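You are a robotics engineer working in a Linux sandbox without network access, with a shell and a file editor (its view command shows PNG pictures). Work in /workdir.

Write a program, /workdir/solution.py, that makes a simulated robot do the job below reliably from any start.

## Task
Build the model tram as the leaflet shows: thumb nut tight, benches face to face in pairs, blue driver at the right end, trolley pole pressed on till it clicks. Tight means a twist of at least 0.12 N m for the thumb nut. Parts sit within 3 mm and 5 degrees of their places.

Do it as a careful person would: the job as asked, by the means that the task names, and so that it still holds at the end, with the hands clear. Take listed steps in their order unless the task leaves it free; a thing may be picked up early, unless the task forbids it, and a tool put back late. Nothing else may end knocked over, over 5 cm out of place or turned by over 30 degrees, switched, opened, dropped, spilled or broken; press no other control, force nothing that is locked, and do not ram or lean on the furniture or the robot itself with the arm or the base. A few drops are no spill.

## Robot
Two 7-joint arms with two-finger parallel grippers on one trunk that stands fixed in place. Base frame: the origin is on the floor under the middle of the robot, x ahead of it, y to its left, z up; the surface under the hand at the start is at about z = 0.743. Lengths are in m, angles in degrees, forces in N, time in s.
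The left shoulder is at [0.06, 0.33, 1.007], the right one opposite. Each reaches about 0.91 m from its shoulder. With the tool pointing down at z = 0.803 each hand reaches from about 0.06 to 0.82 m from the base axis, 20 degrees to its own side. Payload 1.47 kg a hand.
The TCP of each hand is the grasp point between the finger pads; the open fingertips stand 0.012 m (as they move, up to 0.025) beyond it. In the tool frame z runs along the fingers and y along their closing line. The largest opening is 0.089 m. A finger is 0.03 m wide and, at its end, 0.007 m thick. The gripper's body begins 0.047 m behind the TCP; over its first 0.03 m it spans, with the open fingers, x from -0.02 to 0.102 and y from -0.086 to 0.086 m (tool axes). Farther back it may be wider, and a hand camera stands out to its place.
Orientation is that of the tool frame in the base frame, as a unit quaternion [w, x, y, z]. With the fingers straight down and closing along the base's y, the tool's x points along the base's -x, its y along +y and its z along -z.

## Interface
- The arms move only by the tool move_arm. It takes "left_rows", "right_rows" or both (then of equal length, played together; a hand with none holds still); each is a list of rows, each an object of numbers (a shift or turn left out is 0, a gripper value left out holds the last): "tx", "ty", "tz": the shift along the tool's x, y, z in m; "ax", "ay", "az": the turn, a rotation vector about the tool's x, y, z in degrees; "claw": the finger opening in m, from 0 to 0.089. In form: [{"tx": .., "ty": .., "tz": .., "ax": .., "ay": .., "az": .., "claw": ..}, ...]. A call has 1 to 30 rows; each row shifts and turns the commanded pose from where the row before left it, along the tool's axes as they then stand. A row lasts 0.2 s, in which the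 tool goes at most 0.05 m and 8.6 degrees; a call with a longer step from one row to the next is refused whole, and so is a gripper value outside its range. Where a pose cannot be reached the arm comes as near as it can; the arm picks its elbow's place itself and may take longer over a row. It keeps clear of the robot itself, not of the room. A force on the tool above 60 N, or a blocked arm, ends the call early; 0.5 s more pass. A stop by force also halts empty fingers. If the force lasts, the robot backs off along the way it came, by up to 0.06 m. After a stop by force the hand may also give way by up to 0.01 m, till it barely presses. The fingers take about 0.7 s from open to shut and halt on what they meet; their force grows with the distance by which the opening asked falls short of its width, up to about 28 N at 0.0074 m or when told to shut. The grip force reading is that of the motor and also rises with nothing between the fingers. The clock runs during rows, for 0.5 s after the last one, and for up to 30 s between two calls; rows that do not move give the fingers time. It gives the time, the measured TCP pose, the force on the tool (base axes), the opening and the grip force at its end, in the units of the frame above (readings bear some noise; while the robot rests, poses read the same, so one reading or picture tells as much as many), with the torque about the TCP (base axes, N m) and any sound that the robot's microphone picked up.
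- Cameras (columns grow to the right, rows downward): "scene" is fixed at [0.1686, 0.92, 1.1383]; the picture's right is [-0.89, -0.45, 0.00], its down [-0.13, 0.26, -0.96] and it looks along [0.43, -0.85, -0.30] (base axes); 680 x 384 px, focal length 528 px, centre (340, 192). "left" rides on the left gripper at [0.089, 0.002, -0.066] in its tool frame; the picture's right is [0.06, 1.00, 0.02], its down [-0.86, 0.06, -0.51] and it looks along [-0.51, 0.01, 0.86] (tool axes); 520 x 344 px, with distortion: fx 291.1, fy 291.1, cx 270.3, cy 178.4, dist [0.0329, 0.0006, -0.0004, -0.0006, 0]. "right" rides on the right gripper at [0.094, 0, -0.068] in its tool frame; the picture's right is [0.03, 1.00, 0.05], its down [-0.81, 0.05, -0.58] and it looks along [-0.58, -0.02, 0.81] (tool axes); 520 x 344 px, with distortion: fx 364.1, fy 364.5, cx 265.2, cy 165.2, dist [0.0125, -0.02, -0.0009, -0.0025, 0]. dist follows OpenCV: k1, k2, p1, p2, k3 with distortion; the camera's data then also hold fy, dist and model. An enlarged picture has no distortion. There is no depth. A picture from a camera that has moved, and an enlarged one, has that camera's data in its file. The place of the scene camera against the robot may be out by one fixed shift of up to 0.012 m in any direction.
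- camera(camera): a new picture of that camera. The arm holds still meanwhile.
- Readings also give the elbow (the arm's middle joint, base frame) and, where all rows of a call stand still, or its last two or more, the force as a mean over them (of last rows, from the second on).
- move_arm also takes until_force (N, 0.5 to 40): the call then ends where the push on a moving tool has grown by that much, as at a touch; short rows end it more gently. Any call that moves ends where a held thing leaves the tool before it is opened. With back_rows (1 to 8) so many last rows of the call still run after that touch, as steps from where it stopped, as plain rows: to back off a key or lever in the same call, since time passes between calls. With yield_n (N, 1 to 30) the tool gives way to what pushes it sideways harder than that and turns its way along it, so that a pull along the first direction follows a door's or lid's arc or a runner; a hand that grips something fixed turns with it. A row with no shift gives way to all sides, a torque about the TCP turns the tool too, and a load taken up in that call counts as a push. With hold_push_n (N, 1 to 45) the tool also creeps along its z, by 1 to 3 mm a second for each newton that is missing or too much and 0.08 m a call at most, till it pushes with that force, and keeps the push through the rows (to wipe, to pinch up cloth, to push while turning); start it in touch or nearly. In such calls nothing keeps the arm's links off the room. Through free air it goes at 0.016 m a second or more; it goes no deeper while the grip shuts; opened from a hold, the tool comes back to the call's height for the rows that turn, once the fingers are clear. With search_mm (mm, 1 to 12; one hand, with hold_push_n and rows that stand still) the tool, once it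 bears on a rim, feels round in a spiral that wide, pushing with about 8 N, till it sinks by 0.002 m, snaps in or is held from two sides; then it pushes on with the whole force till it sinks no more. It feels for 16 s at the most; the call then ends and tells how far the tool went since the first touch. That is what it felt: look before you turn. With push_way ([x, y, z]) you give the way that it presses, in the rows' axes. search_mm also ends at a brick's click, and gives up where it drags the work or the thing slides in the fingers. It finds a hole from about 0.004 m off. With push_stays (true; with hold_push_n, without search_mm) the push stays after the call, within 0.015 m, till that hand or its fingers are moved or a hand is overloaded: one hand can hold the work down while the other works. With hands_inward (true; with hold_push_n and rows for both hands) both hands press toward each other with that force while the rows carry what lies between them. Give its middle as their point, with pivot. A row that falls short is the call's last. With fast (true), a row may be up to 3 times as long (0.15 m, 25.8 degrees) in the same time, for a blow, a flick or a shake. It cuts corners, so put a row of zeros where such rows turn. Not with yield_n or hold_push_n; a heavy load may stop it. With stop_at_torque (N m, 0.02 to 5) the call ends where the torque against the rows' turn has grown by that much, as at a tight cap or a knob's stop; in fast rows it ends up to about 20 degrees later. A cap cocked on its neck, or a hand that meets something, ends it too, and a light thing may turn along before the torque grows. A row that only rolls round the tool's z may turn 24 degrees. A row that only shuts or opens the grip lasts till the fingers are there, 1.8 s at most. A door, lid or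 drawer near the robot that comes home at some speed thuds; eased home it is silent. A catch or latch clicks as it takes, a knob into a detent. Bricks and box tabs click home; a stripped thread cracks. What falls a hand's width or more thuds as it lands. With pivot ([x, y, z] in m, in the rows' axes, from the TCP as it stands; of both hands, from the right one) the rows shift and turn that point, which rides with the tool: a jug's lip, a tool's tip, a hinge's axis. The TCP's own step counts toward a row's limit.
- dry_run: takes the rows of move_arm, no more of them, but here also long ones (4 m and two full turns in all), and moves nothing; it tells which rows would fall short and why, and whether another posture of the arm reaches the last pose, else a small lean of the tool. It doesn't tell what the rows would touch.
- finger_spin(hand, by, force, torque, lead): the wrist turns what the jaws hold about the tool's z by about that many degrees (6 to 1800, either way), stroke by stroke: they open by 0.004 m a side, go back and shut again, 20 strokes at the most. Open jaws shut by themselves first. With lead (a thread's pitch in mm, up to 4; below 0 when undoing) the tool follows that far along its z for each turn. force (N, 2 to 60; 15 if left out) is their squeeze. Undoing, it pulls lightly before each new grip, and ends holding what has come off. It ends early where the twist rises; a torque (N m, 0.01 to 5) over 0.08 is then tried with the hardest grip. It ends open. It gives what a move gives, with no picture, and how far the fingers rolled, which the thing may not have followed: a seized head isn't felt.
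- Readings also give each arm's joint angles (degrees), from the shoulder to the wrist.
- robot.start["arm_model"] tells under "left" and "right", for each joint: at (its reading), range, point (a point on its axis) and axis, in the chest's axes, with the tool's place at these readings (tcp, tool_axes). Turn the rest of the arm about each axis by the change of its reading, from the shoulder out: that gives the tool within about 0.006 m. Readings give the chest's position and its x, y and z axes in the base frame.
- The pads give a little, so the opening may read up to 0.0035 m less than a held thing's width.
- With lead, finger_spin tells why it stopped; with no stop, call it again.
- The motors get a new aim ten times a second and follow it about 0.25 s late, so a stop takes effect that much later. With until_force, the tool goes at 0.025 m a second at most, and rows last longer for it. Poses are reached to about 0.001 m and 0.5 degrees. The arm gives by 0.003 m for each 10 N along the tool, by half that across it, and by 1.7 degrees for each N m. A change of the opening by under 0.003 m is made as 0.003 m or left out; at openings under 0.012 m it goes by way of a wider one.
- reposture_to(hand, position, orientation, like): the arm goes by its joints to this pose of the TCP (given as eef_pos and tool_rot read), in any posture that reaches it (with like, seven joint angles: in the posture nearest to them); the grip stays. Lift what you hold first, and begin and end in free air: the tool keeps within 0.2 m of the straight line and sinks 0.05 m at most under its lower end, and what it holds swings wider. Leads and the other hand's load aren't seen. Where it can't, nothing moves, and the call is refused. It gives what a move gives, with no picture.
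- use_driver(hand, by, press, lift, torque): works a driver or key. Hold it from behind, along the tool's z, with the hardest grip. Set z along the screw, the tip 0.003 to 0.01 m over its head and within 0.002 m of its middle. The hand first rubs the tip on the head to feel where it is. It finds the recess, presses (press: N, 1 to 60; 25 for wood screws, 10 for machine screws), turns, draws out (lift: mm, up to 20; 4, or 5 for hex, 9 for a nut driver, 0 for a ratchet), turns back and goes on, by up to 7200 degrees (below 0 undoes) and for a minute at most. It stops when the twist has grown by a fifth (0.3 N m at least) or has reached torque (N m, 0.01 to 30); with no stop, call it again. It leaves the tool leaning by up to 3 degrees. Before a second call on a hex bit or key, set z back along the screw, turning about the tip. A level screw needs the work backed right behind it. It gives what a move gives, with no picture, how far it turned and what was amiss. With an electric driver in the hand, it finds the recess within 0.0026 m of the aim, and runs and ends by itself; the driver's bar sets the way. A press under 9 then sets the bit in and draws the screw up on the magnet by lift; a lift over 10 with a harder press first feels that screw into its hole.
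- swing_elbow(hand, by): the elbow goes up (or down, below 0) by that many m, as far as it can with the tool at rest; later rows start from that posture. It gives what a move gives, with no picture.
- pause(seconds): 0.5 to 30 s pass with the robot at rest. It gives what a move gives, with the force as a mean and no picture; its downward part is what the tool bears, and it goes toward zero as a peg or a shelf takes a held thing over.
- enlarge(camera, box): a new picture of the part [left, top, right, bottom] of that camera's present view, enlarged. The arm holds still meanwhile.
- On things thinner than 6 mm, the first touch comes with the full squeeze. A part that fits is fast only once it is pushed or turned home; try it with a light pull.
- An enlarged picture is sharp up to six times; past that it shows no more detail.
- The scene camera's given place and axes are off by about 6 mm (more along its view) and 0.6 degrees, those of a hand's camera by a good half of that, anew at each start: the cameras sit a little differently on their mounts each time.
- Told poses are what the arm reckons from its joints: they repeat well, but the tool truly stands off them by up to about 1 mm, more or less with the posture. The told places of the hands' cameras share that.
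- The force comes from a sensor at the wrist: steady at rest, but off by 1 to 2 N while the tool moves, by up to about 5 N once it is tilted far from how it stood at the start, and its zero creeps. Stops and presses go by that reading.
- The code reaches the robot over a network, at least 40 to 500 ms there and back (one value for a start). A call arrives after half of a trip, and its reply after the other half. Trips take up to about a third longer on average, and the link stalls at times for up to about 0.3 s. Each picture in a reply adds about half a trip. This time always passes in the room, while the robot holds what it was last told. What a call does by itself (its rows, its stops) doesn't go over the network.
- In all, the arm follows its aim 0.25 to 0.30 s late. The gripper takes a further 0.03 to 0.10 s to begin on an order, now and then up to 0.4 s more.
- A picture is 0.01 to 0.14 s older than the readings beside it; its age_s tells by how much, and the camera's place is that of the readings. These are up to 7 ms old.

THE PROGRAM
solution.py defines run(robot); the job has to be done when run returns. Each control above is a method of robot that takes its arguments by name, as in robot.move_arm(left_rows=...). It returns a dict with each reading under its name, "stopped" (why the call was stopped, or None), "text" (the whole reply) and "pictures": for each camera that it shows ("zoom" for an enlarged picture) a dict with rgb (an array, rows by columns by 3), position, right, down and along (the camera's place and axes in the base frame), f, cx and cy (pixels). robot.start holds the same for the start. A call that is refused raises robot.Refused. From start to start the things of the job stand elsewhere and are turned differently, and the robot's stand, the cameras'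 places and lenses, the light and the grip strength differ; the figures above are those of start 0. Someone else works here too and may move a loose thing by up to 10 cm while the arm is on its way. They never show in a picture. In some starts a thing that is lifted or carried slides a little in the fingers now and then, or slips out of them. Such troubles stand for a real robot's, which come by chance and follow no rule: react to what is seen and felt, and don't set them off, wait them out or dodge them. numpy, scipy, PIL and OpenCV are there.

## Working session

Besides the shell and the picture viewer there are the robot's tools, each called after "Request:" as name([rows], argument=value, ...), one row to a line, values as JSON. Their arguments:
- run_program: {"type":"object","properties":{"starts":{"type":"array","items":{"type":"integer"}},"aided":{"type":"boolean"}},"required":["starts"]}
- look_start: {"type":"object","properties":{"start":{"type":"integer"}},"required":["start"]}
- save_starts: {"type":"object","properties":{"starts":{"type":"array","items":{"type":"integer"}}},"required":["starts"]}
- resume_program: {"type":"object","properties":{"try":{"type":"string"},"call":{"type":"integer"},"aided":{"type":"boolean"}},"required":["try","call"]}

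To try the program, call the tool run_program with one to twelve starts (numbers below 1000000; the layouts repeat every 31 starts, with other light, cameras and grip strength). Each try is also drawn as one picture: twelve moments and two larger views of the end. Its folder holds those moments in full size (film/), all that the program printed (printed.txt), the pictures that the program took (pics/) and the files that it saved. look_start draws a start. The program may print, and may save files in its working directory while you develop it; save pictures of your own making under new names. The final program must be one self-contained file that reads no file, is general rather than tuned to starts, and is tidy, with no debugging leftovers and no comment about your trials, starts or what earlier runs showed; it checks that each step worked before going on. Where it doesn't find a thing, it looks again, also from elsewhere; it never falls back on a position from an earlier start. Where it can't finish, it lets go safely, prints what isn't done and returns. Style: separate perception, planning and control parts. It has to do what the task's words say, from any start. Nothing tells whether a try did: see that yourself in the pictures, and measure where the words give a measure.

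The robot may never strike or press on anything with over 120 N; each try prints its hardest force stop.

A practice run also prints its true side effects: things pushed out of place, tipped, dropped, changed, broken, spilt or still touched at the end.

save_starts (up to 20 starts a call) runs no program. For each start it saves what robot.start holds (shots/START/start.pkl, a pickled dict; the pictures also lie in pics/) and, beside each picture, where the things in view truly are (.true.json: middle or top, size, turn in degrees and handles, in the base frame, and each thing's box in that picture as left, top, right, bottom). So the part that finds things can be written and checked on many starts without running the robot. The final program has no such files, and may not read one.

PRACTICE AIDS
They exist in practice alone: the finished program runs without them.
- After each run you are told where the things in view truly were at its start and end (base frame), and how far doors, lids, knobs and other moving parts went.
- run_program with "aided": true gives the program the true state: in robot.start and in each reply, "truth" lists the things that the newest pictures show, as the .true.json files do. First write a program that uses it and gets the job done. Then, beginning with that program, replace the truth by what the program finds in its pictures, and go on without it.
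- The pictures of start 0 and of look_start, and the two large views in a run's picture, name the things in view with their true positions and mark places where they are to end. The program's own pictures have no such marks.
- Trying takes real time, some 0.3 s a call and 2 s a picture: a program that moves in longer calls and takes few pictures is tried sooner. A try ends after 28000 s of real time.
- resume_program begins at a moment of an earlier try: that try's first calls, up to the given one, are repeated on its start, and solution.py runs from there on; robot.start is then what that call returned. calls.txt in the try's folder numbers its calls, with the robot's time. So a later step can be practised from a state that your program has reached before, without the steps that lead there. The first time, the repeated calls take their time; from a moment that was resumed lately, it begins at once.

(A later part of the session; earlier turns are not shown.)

View /workdir/dev/v/a.png

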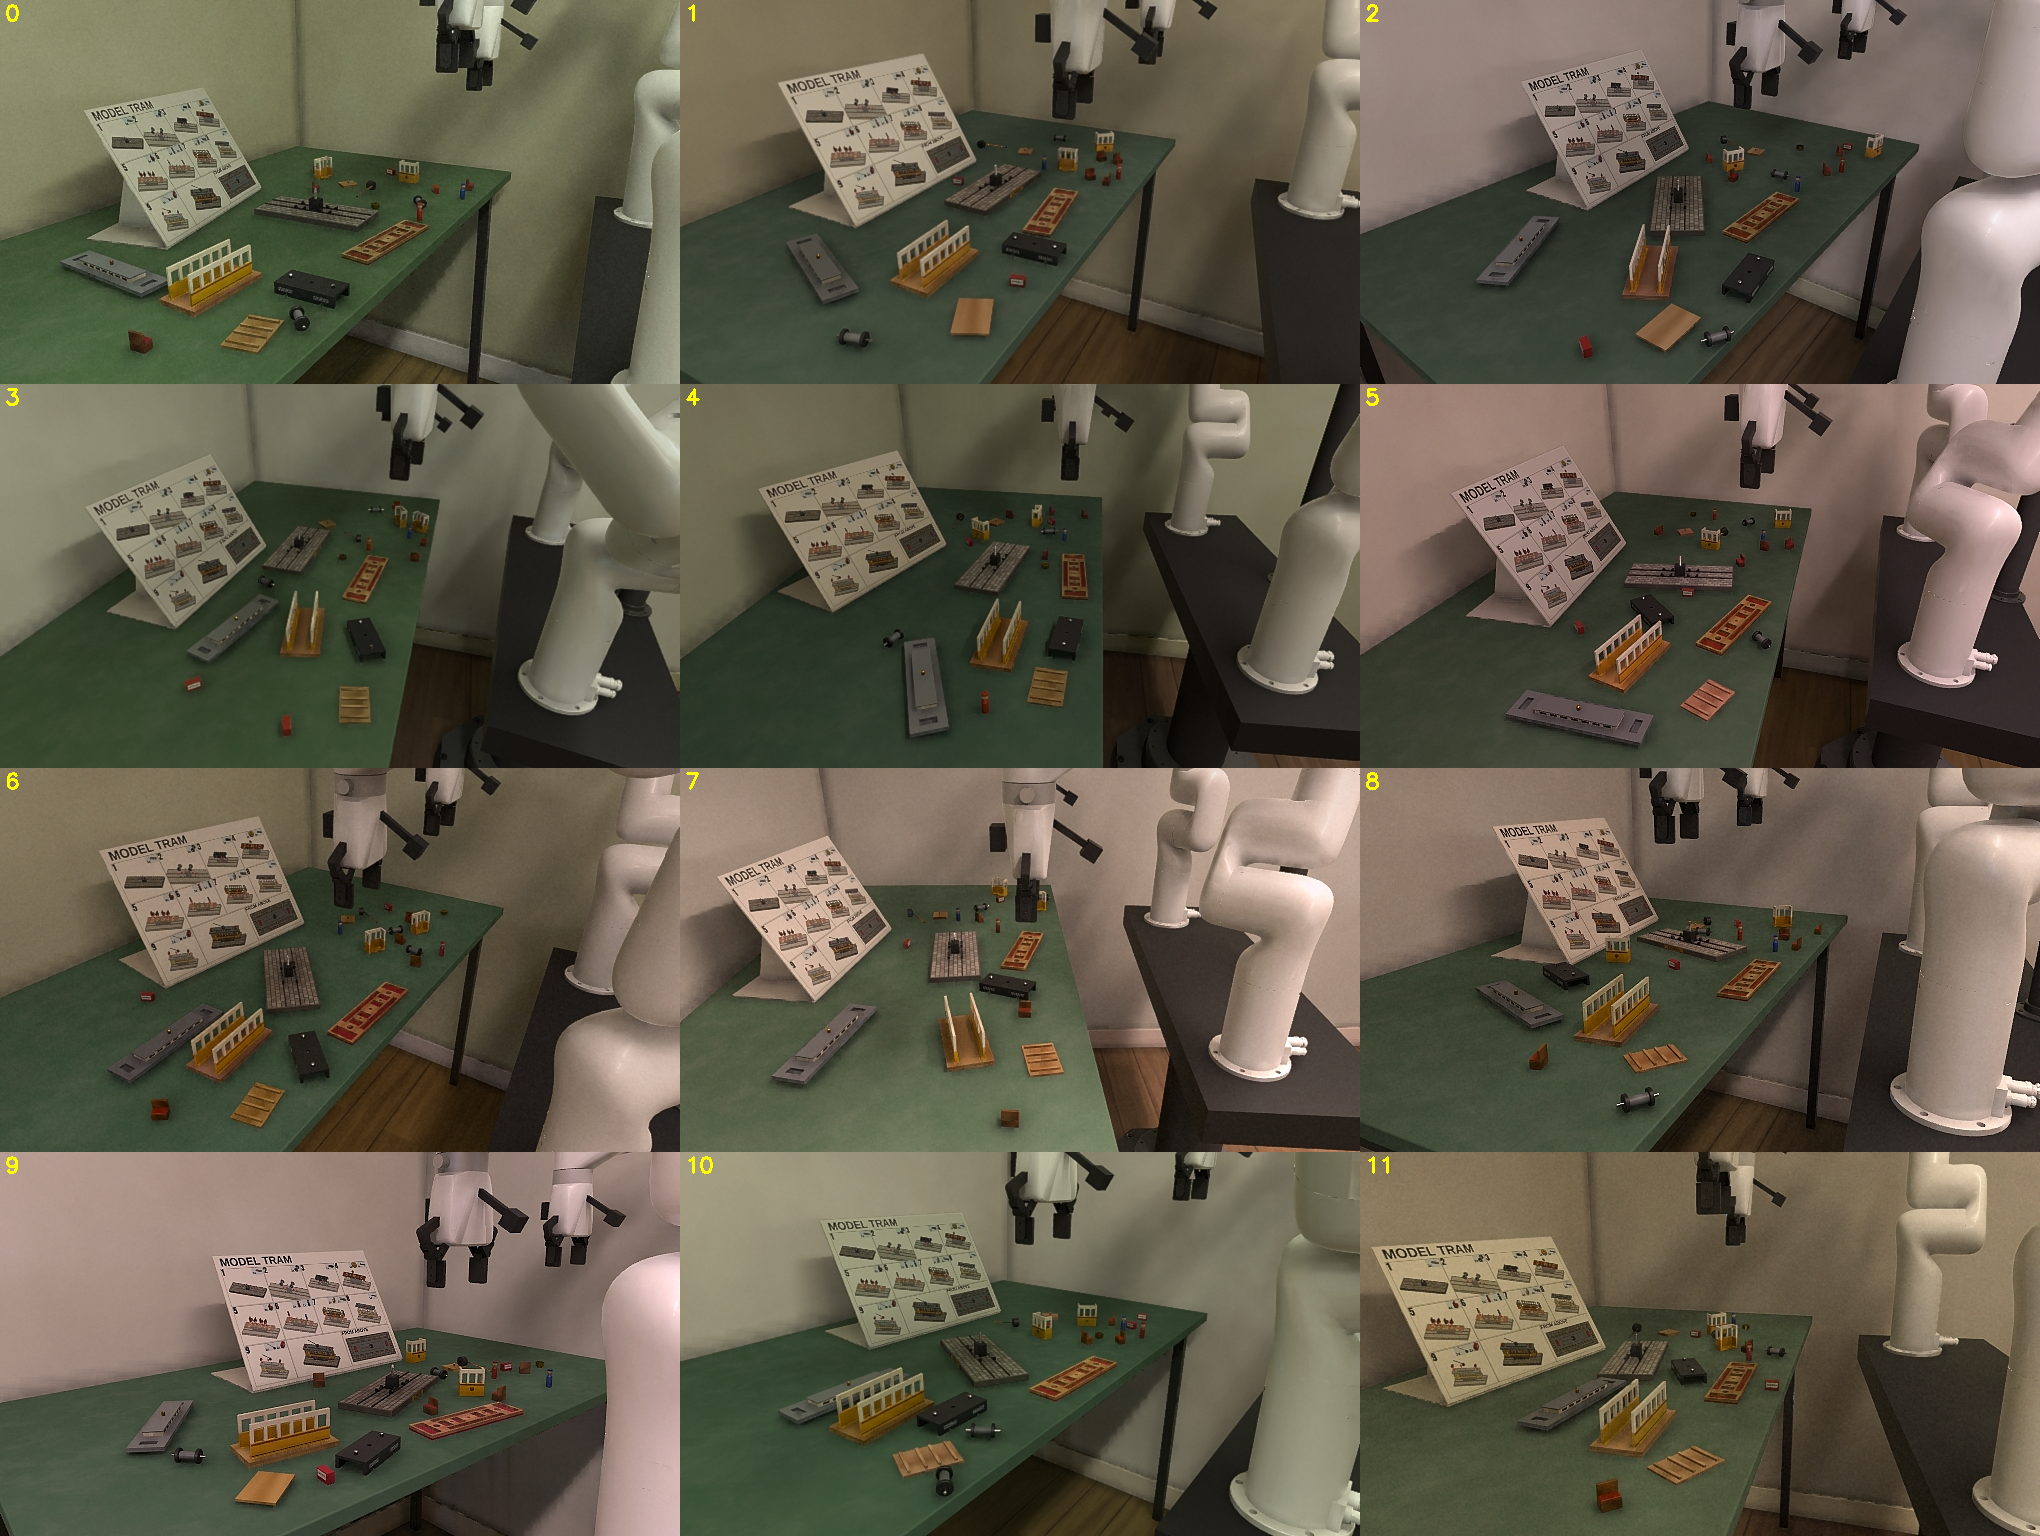

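View /workdir/dev/v/b.png

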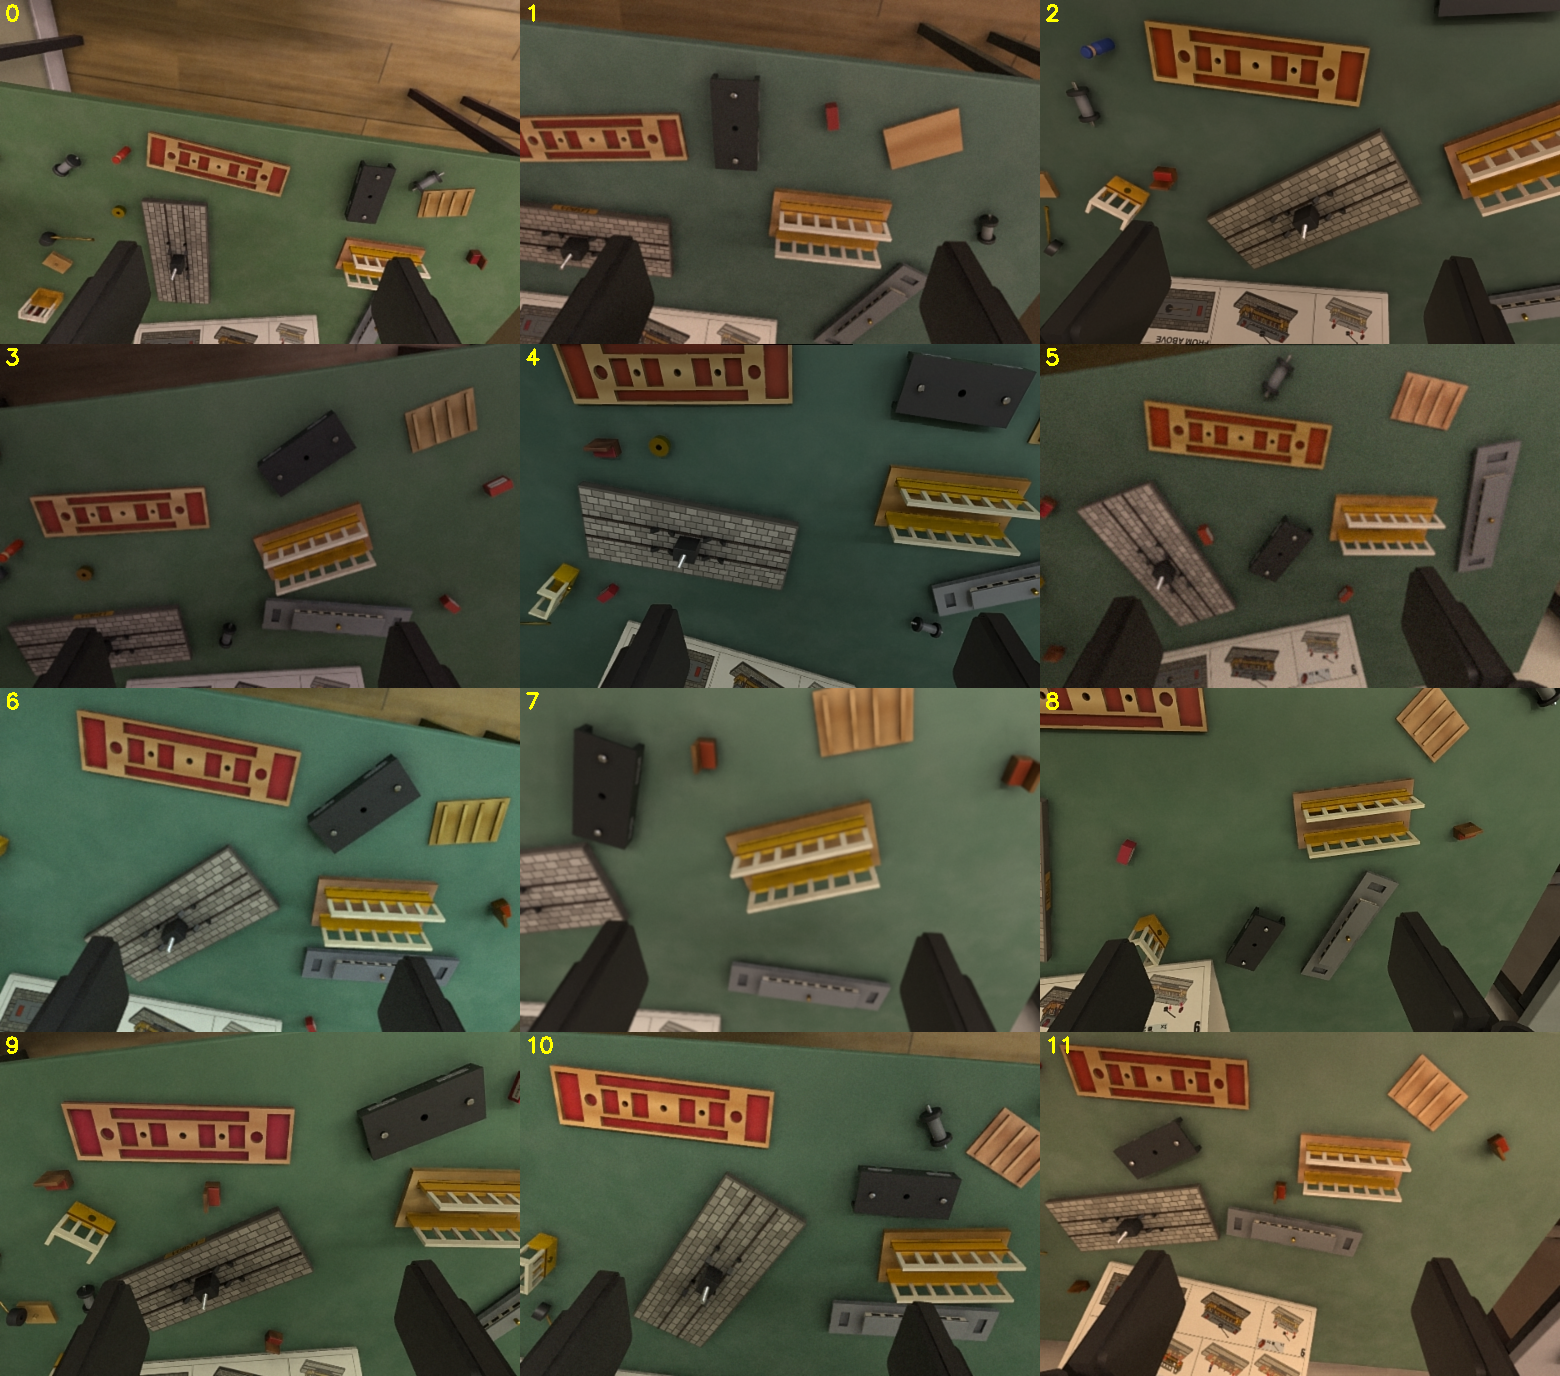

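```bash
cd /workdir; cat > dev/base0.py <<'E'
import numpy as np, cv2, pickle, json
from scipy.spatial.transform import Rotation as Rot

def qR(q): return Rot.from_quat([q[1],q[2],q[3],q[0]]).as_matrix()
def Rq(R):
    q=Rot.from_matrix(R).as_quat(); return [float(q[3]),float(q[0]),float(q[1]),float(q[2])]
def Rz(d): return Rot.from_euler('z',d,degrees=True).as_matrix()
def Ry(d): return Rot.from_euler('y',d,degrees=True).as_matrix()
def Rx(d): return Rot.from_euler('x',d,degrees=True).as_matrix()
DOWN=np.diag([-1.,1,-1])
class B:
    def __init__(s,robot):
        s.r=robot; s.last=robot.start; s.n=0
        s.cmd={h:s.pose(h) for h in('left','right')}
    def pose(s,h): return np.array(s.last[h+'_eef_pos']),qR(s.last[h+'_tool_rot'])
    def go(s,h,p,R,claw=None,step=0.045,**kw):
        p0,R0=s.cmd[h]; p=np.array(p,float)
        rv=Rot.from_matrix(R0.T@R).as_rotvec()
        n=int(max(1,np.ceil(np.linalg.norm(p-p0)/step),np.ceil(np.degrees(np.linalg.norm(rv))/8)))
        rows=[]
        for i in range(n):
            Ri=R0@Rot.from_rotvec(rv*i/n).as_matrix()
            t=Ri.T@(p-p0)/n; a=np.degrees(rv)/n
            r=dict(tx=t[0],ty=t[1],tz=t[2],ax=a[0],ay=a[1],az=a[2])
            r={k:float(v) for k,v in r.items()}
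            if claw is not None: r['claw']=claw
            rows.append(r)
        for i in range(0,n,30):
            s.last=s.r.move_arm(**{h+'_rows':rows[i:i+30]},**kw)
            if s.last['stopped']: print('STOP',s.last['stopped']); break
        pp,RR=s.pose(h)
        e=np.linalg.norm(pp-p)
        s.cmd[h]=(p,R) if e<0.003 and not s.last['stopped'] else (pp,RR)
        print('go',h,np.round(p,4),'err',np.round((pp-p)*1000,2),np.round(np.degrees(Rot.from_matrix(R.T@RR).as_rotvec()),2))
        return s.last
    def save(s,name,pic):
        pickle.dump(pic,open(name+'.pkl','wb'))
E
cat dev/base0.py > solution.py; cat >> solution.py <<'E'
def run(robot):
    b=B(robot)
    print([a for a in dir(robot) if not a.startswith('_')])
    print(robot.start.get('truth'))
    r=b.go('left',[0.68,0.04,1.08],Ry(-25)@DOWN)
    print(r['text']); print(r.keys(), r['pictures'].keys())
    r=robot.camera(camera='left')
    print(r['text']); print(r.keys(), r.get('truth'))
    r=robot.enlarge(camera='left',box=[100,50,400,250])
    print(r['text']); print({k:(v if k!='rgb' else v.shape) for k,v in r['pictures']['zoom'].items()})
    r=robot.enlarge(camera='scene',box=[80,80,270,250])
    print(r['text']); print({k:(v if k!='rgb' else v.shape) for k,v in r['pictures']['zoom'].items()})
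E
```

```text
(no output)
```

Request:
run_program(starts=[0], aided=true)

```text
start 0: the program ran to its end; ended at 5 s after 4 calls; force stops 0; side effects: none; picture: runs/003_start0/film.png
truly, at the start (base frame, m): cobbled plinth middle [0.716, -0.049, 0.775], turned -1.0 degrees; wheelset middle [0.514, 0.362, 0.754], turned -136.0 degrees; wheelset middle [0.527, -0.206, 0.754], turned -142.0 degrees; tram truck middle [0.543, 0.275, 0.756], turned -2.0 degrees; tram floor middle [0.513, 0.029, 0.747], turned -101.0 degrees; tram bench middle [0.804, -0.204, 0.758], turned -159.0 degrees; tram bench middle [0.669, 0.502, 0.758], turned -87.0 degrees; tram bench middle [0.899, -0.374, 0.758], turned -150.0 degrees; tram bench middle [0.454, -0.384, 0.758], turned -178.0 degrees; driver figure middle [0.451, -0.299, 0.763], turned 8.0 degrees; passenger figure middle [0.497, -0.113, 0.763], turned 60.0 degrees; tram side middle [0.67, 0.334, 0.775], turned -96.0 degrees; tram side middle [0.714, 0.33, 0.775], turned 84.0 degrees; tram cab middle [0.851, -0.333, 0.771], turned -18.0 degrees; tram cab middle [0.62, -0.392, 0.771], turned 81.0 degrees; tram roof middle [0.879, 0.366, 0.759], turned -7.0 degrees
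truly, at the end (base frame, m): cobbled plinth middle [0.716, -0.049, 0.775], turned -1.0 degrees; wheelset middle [0.514, 0.362, 0.754], turned -136.0 degrees; wheelset middle [0.527, -0.206, 0.754], turned -142.0 degrees; tram truck middle [0.543, 0.275, 0.756], turned -2.0 degrees; tram floor middle [0.513, 0.029, 0.747], turned -101.0 degrees; tram bench middle [0.804, -0.204, 0.758], turned -159.0 degrees; tram bench middle [0.669, 0.502, 0.758], turned -87.0 degrees; tram bench middle [0.899, -0.374, 0.758], turned -150.0 degrees; tram bench middle [0.454, -0.384, 0.758], turned -178.0 degrees; driver figure middle [0.451, -0.299, 0.763], turned 8.0 degrees; passenger figure middle [0.497, -0.113, 0.763], turned 60.0 degrees; tram side middle [0.67, 0.334, 0.775], turned -96.0 degrees; tram side middle [0.714, 0.33, 0.775], turned 84.0 degrees; tram cab middle [0.851, -0.333, 0.771], turned -18.0 degrees; tram cab middle [0.62, -0.392, 0.771], turned 81.0 degrees; tram roof middle [0.879, 0.366, 0.759], turned -7.0 degrees
, 'tilt': 0, 'foot_top_z': [0.743, 0.765]}, {'name': 'tram truck', 'centre': [0.543, 0.275, 0.756], 'size': [0.108, 0.05, 0.026], 'yaw': -2.0, 'tilt': 0, 'foot_top_z': [0.743, 0.769]}, {'name': 'tram floor', 'centre': [0.513, 0.029, 0.747], 'size': [0.22, 0.058, 0.008], 'yaw': -101.0, 'tilt': 0, 'foot_top_z': [0.743, 0.751]}, {'name': 'tram bench', 'centre': [0.804, -0.204, 0.758], 'size': [0.016, 0.024, 0.029], 'yaw': -159.0, 'tilt': 0, 'foot_top_z': [0.743, 0.772]}, {'name': 'tram bench', 'centre': [0.669, 0.502, 0.758], 'size': [0.016, 0.024, 0.029], 'yaw': -87.0, 'tilt': 0, 'foot_top_z': [0.743, 0.772]}, {'name': 'tram bench', 'centre': [0.899, -0.374, 0.758], 'size': [0.016, 0.024, 0.029], 'yaw': -150.0, 'tilt': 0, 'foot_top_z': [0.743, 0.772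]}, {'name': 'tram bench', 'centre': [0.454, -0.384, 0.758], 'size': [0.016, 0.024, 0.029], 'yaw': -178.0, 'tilt': 0, 'foot_top_z': [0.743, 0.772]}, {'name': 'driver figure', 'centre': [0.451, -0.299, 0.763], 'size': [0.012, 0.012, 0.039], 'yaw': 8.0, 'tilt': 0, 'foot_top_z': [0.743, 0.783]}, {'name': 'passenger figure', 'centre': [0.497, -0.113, 0.763], 'size': [0.012, 0.012, 0.039], 'yaw': 60.0, 'tilt': 0, 'foot_top_z': [0.743, 0.783]}, {'name': 'tram side', 'centre': [0.67, 0.334, 0.775], 'size': [0.132, 0.01, 0.056], 'yaw': -96.0, 'tilt': 0, 'foot_top_z': [0.747, 0.803]}, {'name': 'tram side', 'centre': [0.714, 0.33, 0.775], 'size': [0.132, 0.01, 0.056], 'yaw': 84.0, 'tilt': 0, 'foot_top_z': [0.747, 0.803]}, {'name': 'tram cab', 'centre': [0.851, -0.333, 0.771], 'size': [0.022, 0.048, 0.056], 'yaw': -18.0, 'tilt': 0, 'foot_top_z': [0.743, 0.8]}, {'name': 'tram cab', 'centre': [0.62, -0.392, 0.771], 'size': [0.022, 0.048, 0.056], 'yaw': 81.0, 'tilt': 0, 'foot_top_z': [0.743, 0.8]}, {'name': 'tram roof', 'centre': [0.879, 0.366, 0.759], 'size': [0.224, 0.056, 0.031], 'yaw': -7.0, 'tilt': 0, 'foot_top_z': [0.743, 0.774]}]
1.74 times; it has an f, cx and cy of its own
{'position': array([0.5724, 0.041 , 1.1034]), 'right': array([-0.0467,  0.998 , -0.0424]), 'down': array([0.5673, 0.0614, 0.8212]), 'along': array([ 0.8222,  0.0143, -0.569 ]), 'f': 507.2, 'cx': 294.1, 'cy': 222.0, 'age_s': 0.026, 'rgb': (347, 520, 3)}
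2.26 times; it has an f, cx and cy of its own
{'position': array([0.1686, 0.92  , 1.1383]), 'right': array([-0.892 , -0.4521,  0.    ]), 'down': array([-0.1337,  0.2638, -0.9553]), 'along': array([ 0.4319, -0.8521, -0.2957]), 'f': 1191.6, 'cx': 712.7, 'cy': 253.0, 'age_s': 0.038, 'rgb': (384, 680, 3)}
```

```bash
cd /workdir; ls -R runs/003_start0; cut -c1-600 runs/003_start0/printed.txt; cat runs/003_start0/calls.txt | cut -c1-300
```

```text
runs/003_start0:
calls.txt
film
film.png
pics
printed.txt
solution.py

runs/003_start0/film:
00_0s.png
01_0s.png
02_0s.png
03_0s.png
04_0s.png
05_0s.png
06_5s.png
07_5s.png
08_5s.png
09_5s.png
10_5s.png
11_5s.png

runs/003_start0/pics:
000_left.json
000_left.png
000_right.json
000_right.png
000_scene.json
000_scene.png
002_left.json
002_left.png
003_zoom.json
003_zoom.png
004_zoom.json
004_zoom.png
['Refused', 'start']
[{'name': 'cobbled plinth', 'centre': [0.716, -0.049, 0.775], 'size': [0.26, 0.11, 0.064], 'yaw': -1.0, 'tilt': 0, 'foot_top_z': [0.743, 0.807]}, {'name': 'wheelset', 'centre': [0.514, 0.362, 0.754], 'size': [0.022, 0.052, 0.022], 'yaw': -136.0, 'tilt': 0, 'foot_top_z': [0.743, 0.765]}, {'name': 'wheelset', 'centre': [0.527, -0.206, 0.754], 'size': [0.022, 0.052, 0.022], 'yaw': -142.0, 'tilt': 0, 'foot_top_z': [0.743, 0.765]}, {'name': 'tram truck', 'centre': [0.543, 0.275, 0.756], 'size': [0.108, 0.05, 0.026], 'yaw': -2.0, 'tilt': 0, 'foot_top_z': [0.743, 0.769]}, {'name': 'tram floor', 'cent
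go left [0.68 0.04 1.08] err [-0.4  0.   0.9] [-0.02  0.04 -0.11]
time_s: 3.0
left_eef_pos: [0.6796, 0.04, 1.0809]
left_tool_rot: [0.216, -0.001, 0.976, 0.0]
left_ft_force: [0.0, -0.2, -0.3]
left_ft_torque: [0.02, -0.02, 0.02]
left_opening: 0.0888
left_grip_force: 0.0
left_joint angles: [40.1, 25.6, -16.1, 73.5, -4.8, 59.5, -151.4]
left_elbow: [0.2011, 0.23, 1.249]
right_eef_pos: [0.4089, -0.2171, 1.0305]
right_tool_rot: [0.0, 0.0, 1.0, 0.0]
right_ft_force: [-0.2, 0.1, 0.0]
right_ft_torque: [-0.01, -0.03, 0.0]
right_opening: 0.0888
right_grip_force: 0.0
right_joint angles: [64.8, -28.9, -38.1, 127.3, -17.9, 76.8, -145.4]
right_elbow: [0.044, -0.4391, 1.283]
left joints allow a turn about the tool's z of: [30.0, -350.0]
chest position: [-0.0001, -0.0001, 1.0069]
chest axes: [[1.0, 0.0, 0.0], [0.0, 1.0, 0.0], [0.0, 0.0, 1.0]]
dict_keys(['stopped', 'text', 'time_s', 'left_eef_pos', 'left_tool_rot', 'left_ft_force', 'left_ft_torque', 'left_opening', 'left_grip_force', 'left_joint angles', 'left_elbow', 'right_eef_pos', 'right_tool_rot', 'right_ft_force', 'right_ft_torque', 'right_opening', 'right_grip_force', 'right_joint angles', 'right_elbow', "left joints allow a turn about the tool's z of", 'chest position', 'chest axes', 'truth', 'pictures']) dict_keys([])
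taken
dict_keys(['stopped', 'text', 'taken', 'truth', 'pictures']) [{'name': 'cobbled plinth', 'centre': [0.716, -0.049, 0.775], 'size': [0.26, 0.11, 0.064], 'yaw': -1.0, 'tilt': 0, 'foot_top_z': [0.743, 0.807]}, {'name': 'wheelset', 'centre': [0.514, 0.362, 0.754], 'size': [0.022, 0.052, 0.022], 'yaw': -136.0, 'tilt': 0, 'foot_top_z': [0.743, 0.765]}, {'name': 'wheelset', 'centre': [0.527, -0.206, 0.754], 'size': [0.022, 0.052, 0.022], 'yaw': -142.0, 'tilt': 0, 'foot_top_z': [0.743, 0.765]}, {'name': 'tram truck', 'centre': [0.543, 0.275, 0.756], 'size': [0.108, 0.05, 0.026], 'yaw': -2.0, 'tilt': 0
1.74 times; it has an f, cx and cy of its own
{'position': array([0.5724, 0.041 , 1.1034]), 'right': array([-0.0467,  0.998 , -0.0424]), 'down': array([0.5673, 0.0614, 0.8212]), 'along': array([ 0.8222,  0.0143, -0.569 ]), 'f': 507.2, 'cx': 294.1, 'cy': 222.0, 'age_s': 0.026, 'rgb': (347, 520, 3)}
2.26 times; it has an f, cx and cy of its own
{'position': array([0.1686, 0.92  , 1.1383]), 'right': array([-0.892 , -0.4521,  0.    ]), 'down': array([-0.1337,  0.2638, -0.9553]), 'along': array([ 0.4319, -0.8521, -0.2957]), 'f': 1191.6, 'cx': 712.7, 'cy': 253.0, 'age_s': 0.038, 'rgb': (384, 680, 3)}
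1 3.0 s move_arm
2 3.4 s camera
3 4.0 s enlarge
4 4.7 s enlarge
```

View /workdir/runs/003_start0/pics/002_left.png

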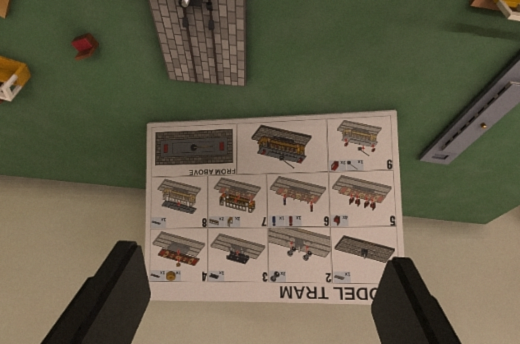

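View /workdir/runs/003_start0/film.png

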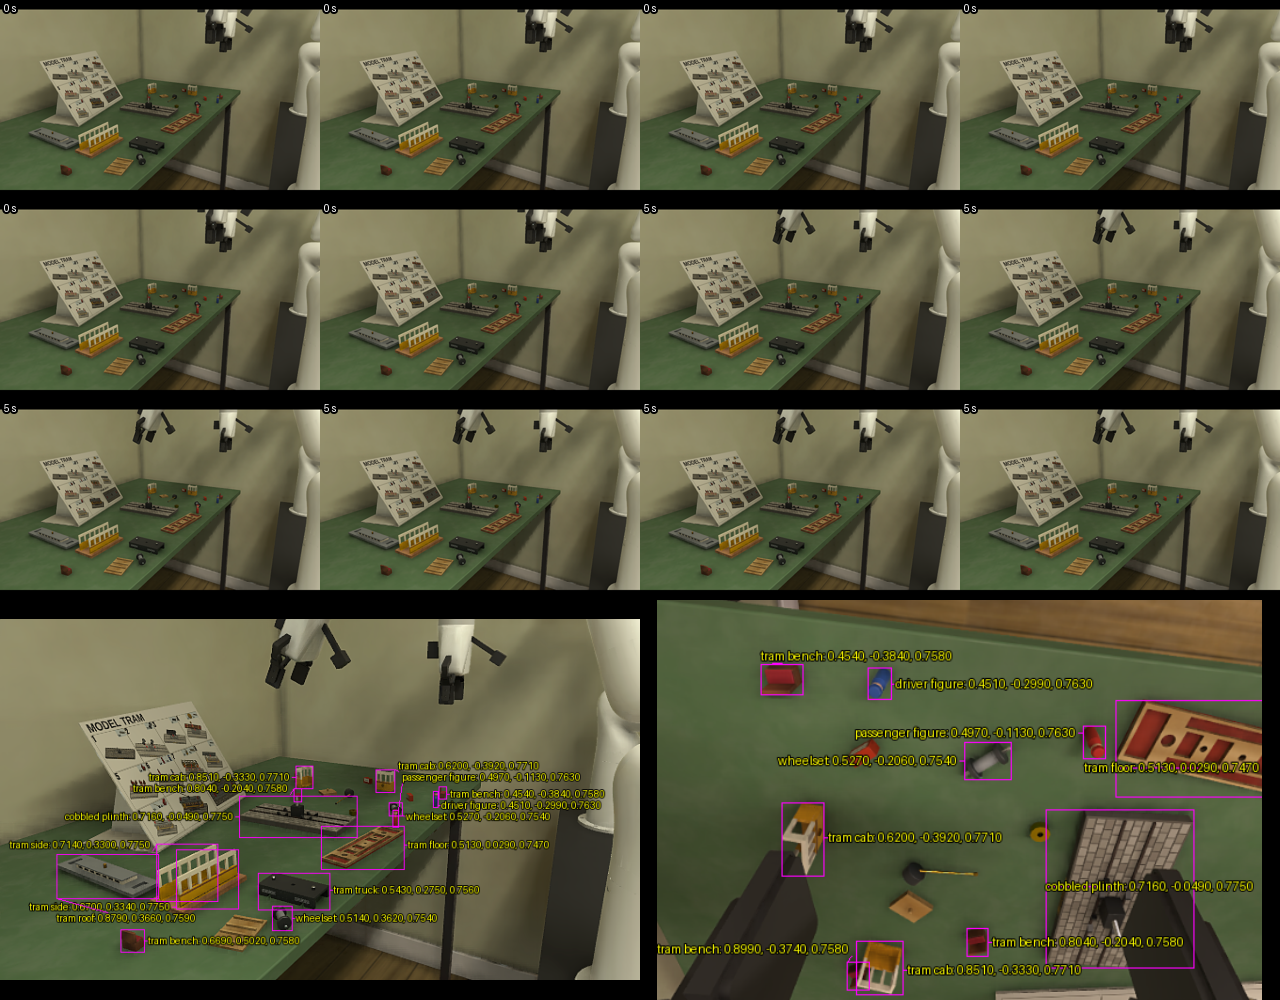

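```bash
cd /workdir; cat dev/base0.py > solution.py; cat >> solution.py <<'E'
def run(robot):
    b=B(robot)
    r=b.go('left',[0.68,0.04,1.08],Ry(-25)@DOWN)
    cells=[(364,255),(300,255),(238,255),(178,255),(362,199),(298,199),(238,200),(178,202),(361,144),(283,145),(194,148)]
    for x,y in cells:
        r=robot.enlarge(camera='left',box=[x-45,y-30,x+45,y+30])
E
```

```text
(no output)
```

Request:
run_program(starts=[0])

```text
start 0: the program ran to its end; ended at 9 s after 12 calls; force stops 0; side effects: none; picture: runs/004_start0/film.png
truly, at the start (base frame, m): cobbled plinth middle [0.716, -0.049, 0.775], turned -1.0 degrees; wheelset middle [0.514, 0.362, 0.754], turned -136.0 degrees; wheelset middle [0.527, -0.206, 0.754], turned -142.0 degrees; tram truck middle [0.543, 0.275, 0.756], turned -2.0 degrees; tram floor middle [0.513, 0.029, 0.747], turned -101.0 degrees; tram bench middle [0.804, -0.204, 0.758], turned -159.0 degrees; tram bench middle [0.669, 0.502, 0.758], turned -87.0 degrees; tram bench middle [0.899, -0.374, 0.758], turned -150.0 degrees; tram bench middle [0.454, -0.384, 0.758], turned -178.0 degrees; driver figure middle [0.451, -0.299, 0.763], turned 8.0 degrees; passenger figure middle [0.497, -0.113, 0.763], turned 60.0 degrees; tram side middle [0.67, 0.334, 0.775], turned -96.0 degrees; tram side middle [0.714, 0.33, 0.775], turned 84.0 degrees; tram cab middle [0.851, -0.333, 0.771], turned -18.0 degrees; tram cab middle [0.62, -0.392, 0.771], turned 81.0 degrees; tram roof middle [0.879, 0.366, 0.759], turned -7.0 degrees
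truly, at the end (base frame, m): cobbled plinth middle [0.716, -0.049, 0.775], turned -1.0 degrees; wheelset middle [0.514, 0.362, 0.754], turned -136.0 degrees; wheelset middle [0.527, -0.206, 0.754], turned -142.0 degrees; tram truck middle [0.543, 0.275, 0.756], turned -2.0 degrees; tram floor middle [0.513, 0.029, 0.747], turned -101.0 degrees; tram bench middle [0.804, -0.204, 0.758], turned -159.0 degrees; tram bench middle [0.669, 0.502, 0.758], turned -87.0 degrees; tram bench middle [0.899, -0.374, 0.758], turned -150.0 degrees; tram bench middle [0.454, -0.384, 0.758], turned -178.0 degrees; driver figure middle [0.451, -0.299, 0.763], turned 8.0 degrees; passenger figure middle [0.497, -0.113, 0.763], turned 60.0 degrees; tram side middle [0.67, 0.334, 0.775], turned -96.0 degrees; tram side middle [0.714, 0.33, 0.775], turned 84.0 degrees; tram cab middle [0.851, -0.333, 0.771], turned -18.0 degrees; tram cab middle [0.62, -0.392, 0.771], turned 81.0 degrees; tram roof middle [0.879, 0.366, 0.759], turned -7.0 degrees
go left [0.68 0.04 1.08] err [-0.1 -0.4  0. ] [-0.11  0.18  0.02]
```

```bash
cd /workdir; cat > dev/mont.py <<'E'
import sys, cv2, numpy as np, glob, os
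# usage: mont.py out cols rot scale files...
out,cols,rot,scale=sys.argv[1],int(sys.argv[2]),int(sys.argv[3]),float(sys.argv[4])
g=float(os.environ.get('G',1))
ims=[]
for f in sys.argv[5:]:
    im=cv2.imread(f)
    if rot: im=im[::-1,::-1].copy()
    if g!=1: im=(255*(im/255.)**g).astype(np.uint8)
    if scale!=1: im=cv2.resize(im,None,fx=scale,fy=scale,interpolation=cv2.INTER_AREA if scale<1 else cv2.INTER_CUBIC)
    cv2.putText(im,os.path.basename(f)[:-4],(3,12),0,0.4,(0,255,255),1)
    ims.append(im)
H=max(i.shape[0] for i in ims); W=max(i.shape[1] for i in ims)
ims=[np.pad(i,((0,H-i.shape[0]),(0,W-i.shape[1]),(0,0))) for i in ims]
while len(ims)%cols: ims.append(ims[0]*0)
cv2.imwrite('/workdir/dev/v/'+out+'.png',np.vstack([np.hstack(ims[i:i+cols]) for i in range(0,len(ims),cols)]))
E
P=runs/004_start0/pics; python3 dev/mont.py a 3 1 1.2 $P/00[2-7]_zoom.png;  python3 dev/mont.py b 3 1 1.2 $P/00[8-9]_zoom.png $P/01*_zoom.png
```

```text
(no output)
```

View /workdir/dev/v/a.png

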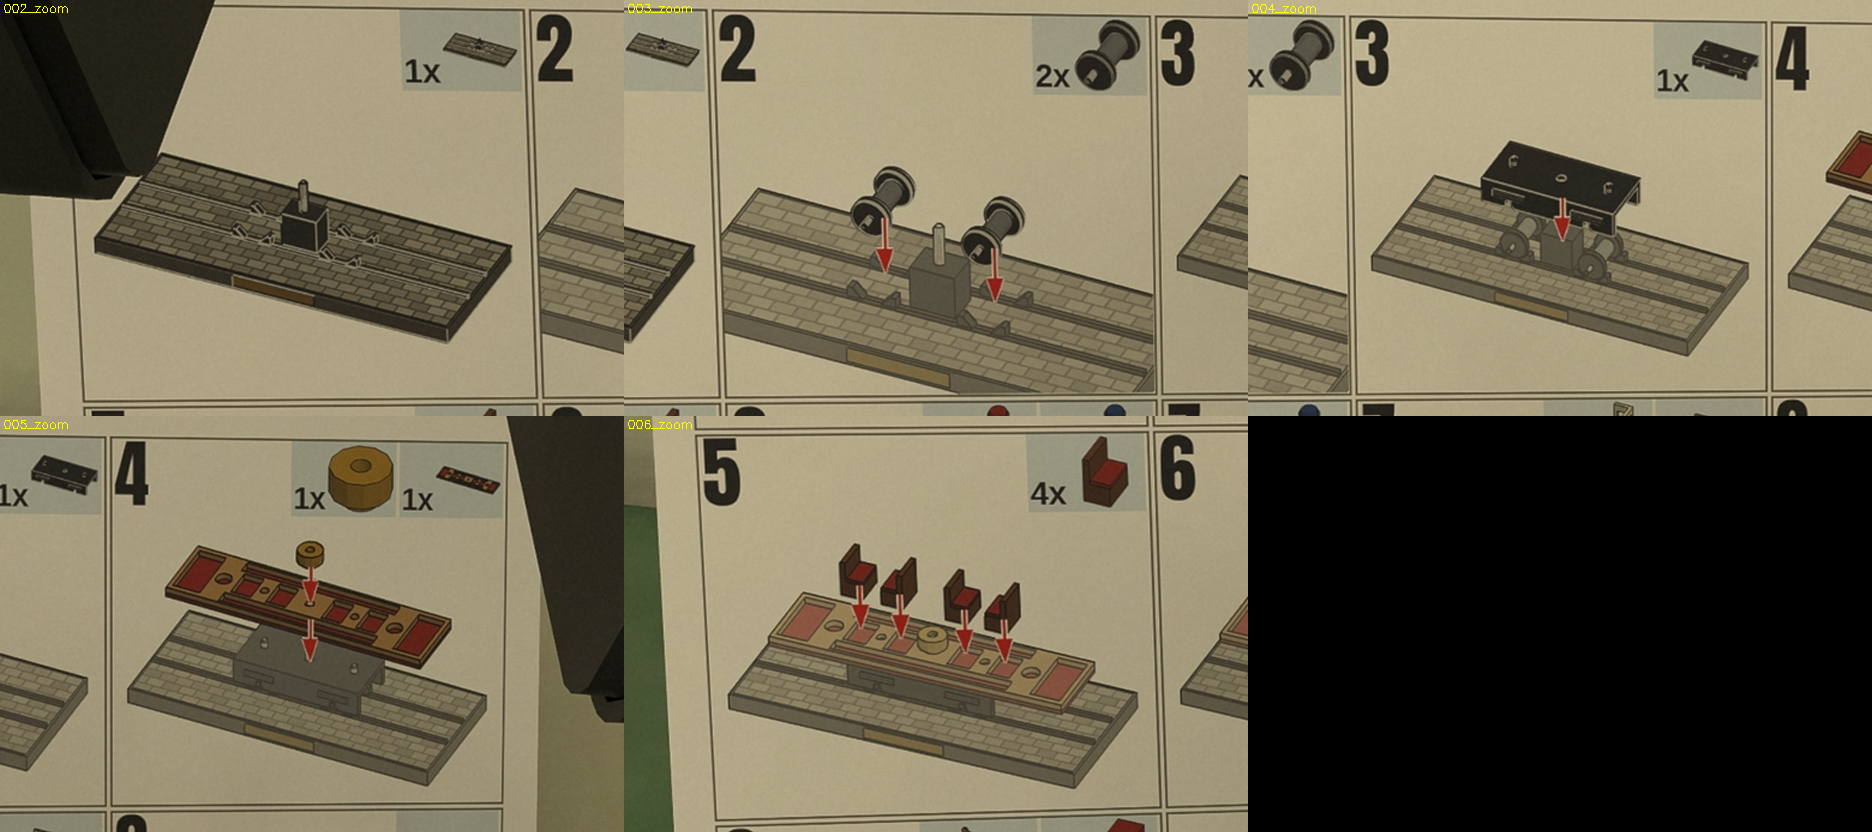

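View /workdir/dev/v/b.png

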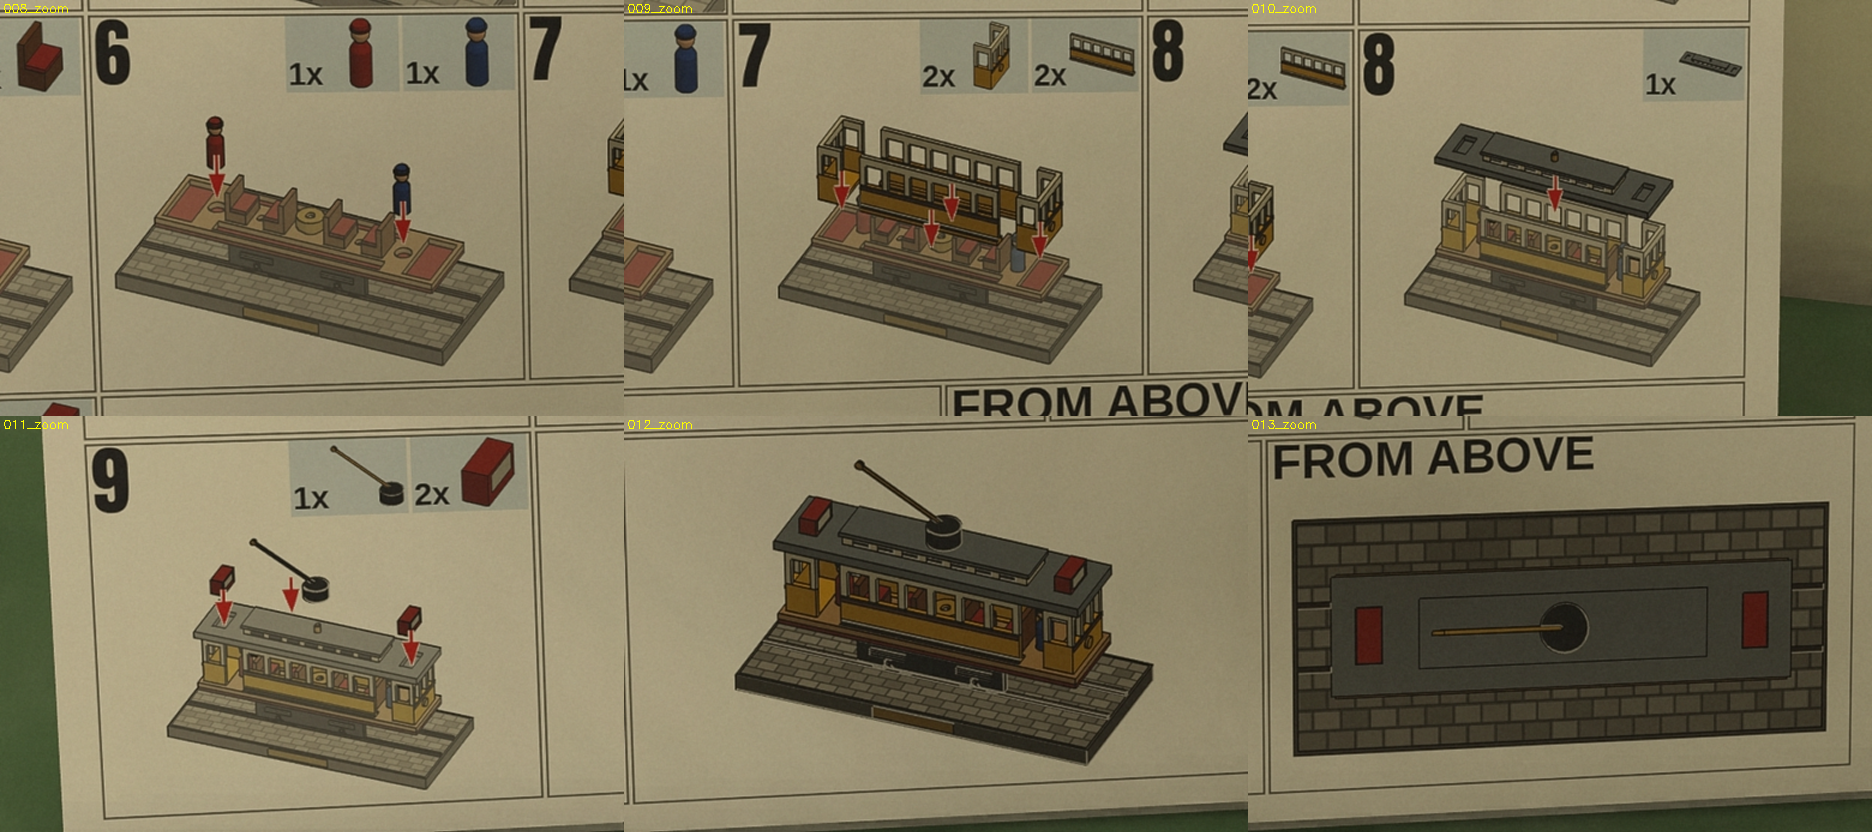

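Request:
save_starts(starts=[31,32,33,62,63,64,1000,1001])

```text
shots/31: start.pkl, pics/000_scene.true.json, pics/000_right.true.json, pics/000_left.true.json
shots/32: start.pkl, pics/000_scene.true.json, pics/000_right.true.json, pics/000_left.true.json
shots/33: start.pkl, pics/000_scene.true.json, pics/000_right.true.json, pics/000_left.true.json
shots/62: start.pkl, pics/000_scene.true.json, pics/000_right.true.json, pics/000_left.true.json
shots/63: start.pkl, pics/000_scene.true.json, pics/000_right.true.json, pics/000_left.true.json
shots/64: start.pkl, pics/000_scene.true.json, pics/000_right.true.json, pics/000_left.true.json
shots/1000: start.pkl, pics/000_scene.true.json, pics/000_right.true.json, pics/000_left.true.json
shots/1001: start.pkl, pics/000_scene.true.json, pics/000_right.true.json, pics/000_left.true.json
```

```bash
cd /workdir; cat > dev/truth.py <<'E'
import json
def truth(s):
    th={}
    for c in ['scene','left','right']:
        for t in json.load(open(f'/workdir/shots/{s}/pics/000_{c}.true.json'))['things']:
            th[(t['name'],tuple(t['centre']))]=t
    return list(th.values())
E
cd dev; python3 -c "
from truth import *
import numpy as np, pickle
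sizes=set()
for s in list(range(31))+[31,62,32,63]:
    T=truth(s)
    p=T[0]
    d=pickle.load(open(f'../shots/{s}/start.pkl','rb'))
    far=[]
    for t in T:
        sizes.add((t['name'],tuple(t['size'])))
        c=t['centre']; r=min(np.hypot(c[0]-.06,c[1]-y) for y in(.33,-.33))
        if r>0.70: far.append('%s%.2f'%(t['name'].replace('tram ','')[:5],r))
        if t['tilt']: far.append('TILT %s %s'%(t['name'],t['tilt']))
    c=p['centre']
    print(s,c[:2],p['yaw'],p['foot_top_z'][0],'L%.2f R%.2f'%(np.hypot(c[0]-.06,c[1]-.33),np.hypot(c[0]-.06,c[1]+.33)),[int(d['pictures'][k]['f']) for k in ('left','right')],' '.join(far))
print(sorted(sizes))
"
```

```text
0 [0.716, -0.049] -1.0 0.743 L0.76 R0.71 [291, 364] cobbl0.71 bench0.75 bench0.84 cab0.79 roof0.82
1 [0.738, -0.174] -98.0 0.735 L0.84 R0.70 [348, 340] roof0.83
2 [0.646, 0.052] 126.0 0.736 L0.65 R0.70 [338, 351] roof0.72
3 [0.716, 0.036] -84.0 0.732 L0.72 R0.75 [348, 331] cobbl0.72
4 [0.609, -0.002] 78.0 0.74 L0.64 R0.64 [349, 319] 
5 [0.622, 0.175] 16.0 0.734 L0.58 R0.76 [318, 340] bench0.78
6 [0.671, 0.017] 129.0 0.747 L0.69 R0.70 [337, 369] 
7 [0.623, -0.021] -79.0 0.748 L0.66 R0.64 [346, 365] roof0.71
8 [0.59, -0.205] 158.0 0.731 L0.75 R0.54 [295, 327] truck0.71
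9 [0.675, 0.028] -67.0 0.742 L0.69 R0.71 [326, 363] bench0.79 cab0.79 roof0.74
10 [0.666, 0.202] 152.0 0.73 L0.62 R0.81 [342, 326] 
11 [0.661, -0.146] 98.0 0.736 L0.77 R0.63 [291, 336] bench0.78
12 [0.686, 0.079] 46.0 0.737 L0.67 R0.75 [316, 322] roof0.74
13 [0.598, -0.014] -25.0 0.734 L0.64 R0.62 [354, 311] 
14 [0.531, 0.093] 88.0 0.742 L0.53 R0.63 [312, 333] bench0.71 cab0.73 cab0.72 roof0.74
15 [0.602, -0.201] -9.0 0.737 L0.76 R0.56 [328, 361] roof0.79
16 [0.647, 0.106] 125.0 0.743 L0.63 R0.73 [297, 332] roof0.73
17 [0.605, 0.105] -89.0 0.739 L0.59 R0.70 [320, 321] roof0.78
18 [0.721, -0.012] -110.0 0.74 L0.74 R0.73 [318, 311] cobbl0.73 wheel0.78 cab0.84
19 [0.715, 0.104] -89.0 0.737 L0.69 R0.79 [353, 296] drive0.71 roof0.75
20 [0.673, 0.034] -77.0 0.732 L0.68 R0.71 [322, 287] 
21 [0.68, -0.065] 8.0 0.743 L0.74 R0.67 [329, 353] roof0.77
22 [0.611, -0.007] -87.0 0.742 L0.65 R0.64 [304, 334] cab0.72 roof0.75
23 [0.642, 0.007] 50.0 0.746 L0.67 R0.67 [350, 358] wheel0.72 roof0.74
24 [0.692, 0.045] -106.0 0.731 L0.69 R0.73 [325, 359] roof0.77
25 [0.662, 0.074] 50.0 0.739 L0.65 R0.72 [338, 324] 
26 [0.619, -0.07] 101.0 0.745 L0.69 R0.62 [321, 299] cab0.75
27 [0.677, 0.089] 94.0 0.746 L0.66 R0.75 [314, 295] cab0.72 roof0.81
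28 [0.678, 0.186] 95.0 0.741 L0.63 R0.81 [343, 348] cab0.74 roof0.77
29 [0.736, 0.001] 2.0 0.736 L0.75 R0.75 [332, 337] cobbl0.75 bench0.70 cab0.78 roof0.86
30 [0.704, 0.003] 111.0 0.737 L0.72 R0.72 [298, 312] cobbl0.72
31 [0.716, -0.049] -1.0 0.743 L0.76 R0.71 [373, 301] cobbl0.71 bench0.75 bench0.84 cab0.79 roof0.82
62 [0.716, -0.049] -1.0 0.743 L0.76 R0.71 [339, 298] cobbl0.71 bench0.75 bench0.84 cab0.79 roof0.82
32 [0.738, -0.174] -98.0 0.735 L0.84 R0.70 [326, 337] roof0.83
63 [0.738, -0.174] -98.0 0.735 L0.84 R0.70 [372, 345] roof0.83
[('cobbled plinth', (0.26, 0.11, 0.064)), ('driver figure', (0.012, 0.012, 0.039)), ('passenger figure', (0.012, 0.012, 0.039)), ('tram bench', (0.016, 0.024, 0.029)), ('tram cab', (0.022, 0.048, 0.056)), ('tram floor', (0.22, 0.058, 0.008)), ('tram roof', (0.224, 0.056, 0.031)), ('tram side', (0.132, 0.01, 0.056)), ('tram truck', (0.108, 0.05, 0.026)), ('wheelset', (0.022, 0.052, 0.022))]
```

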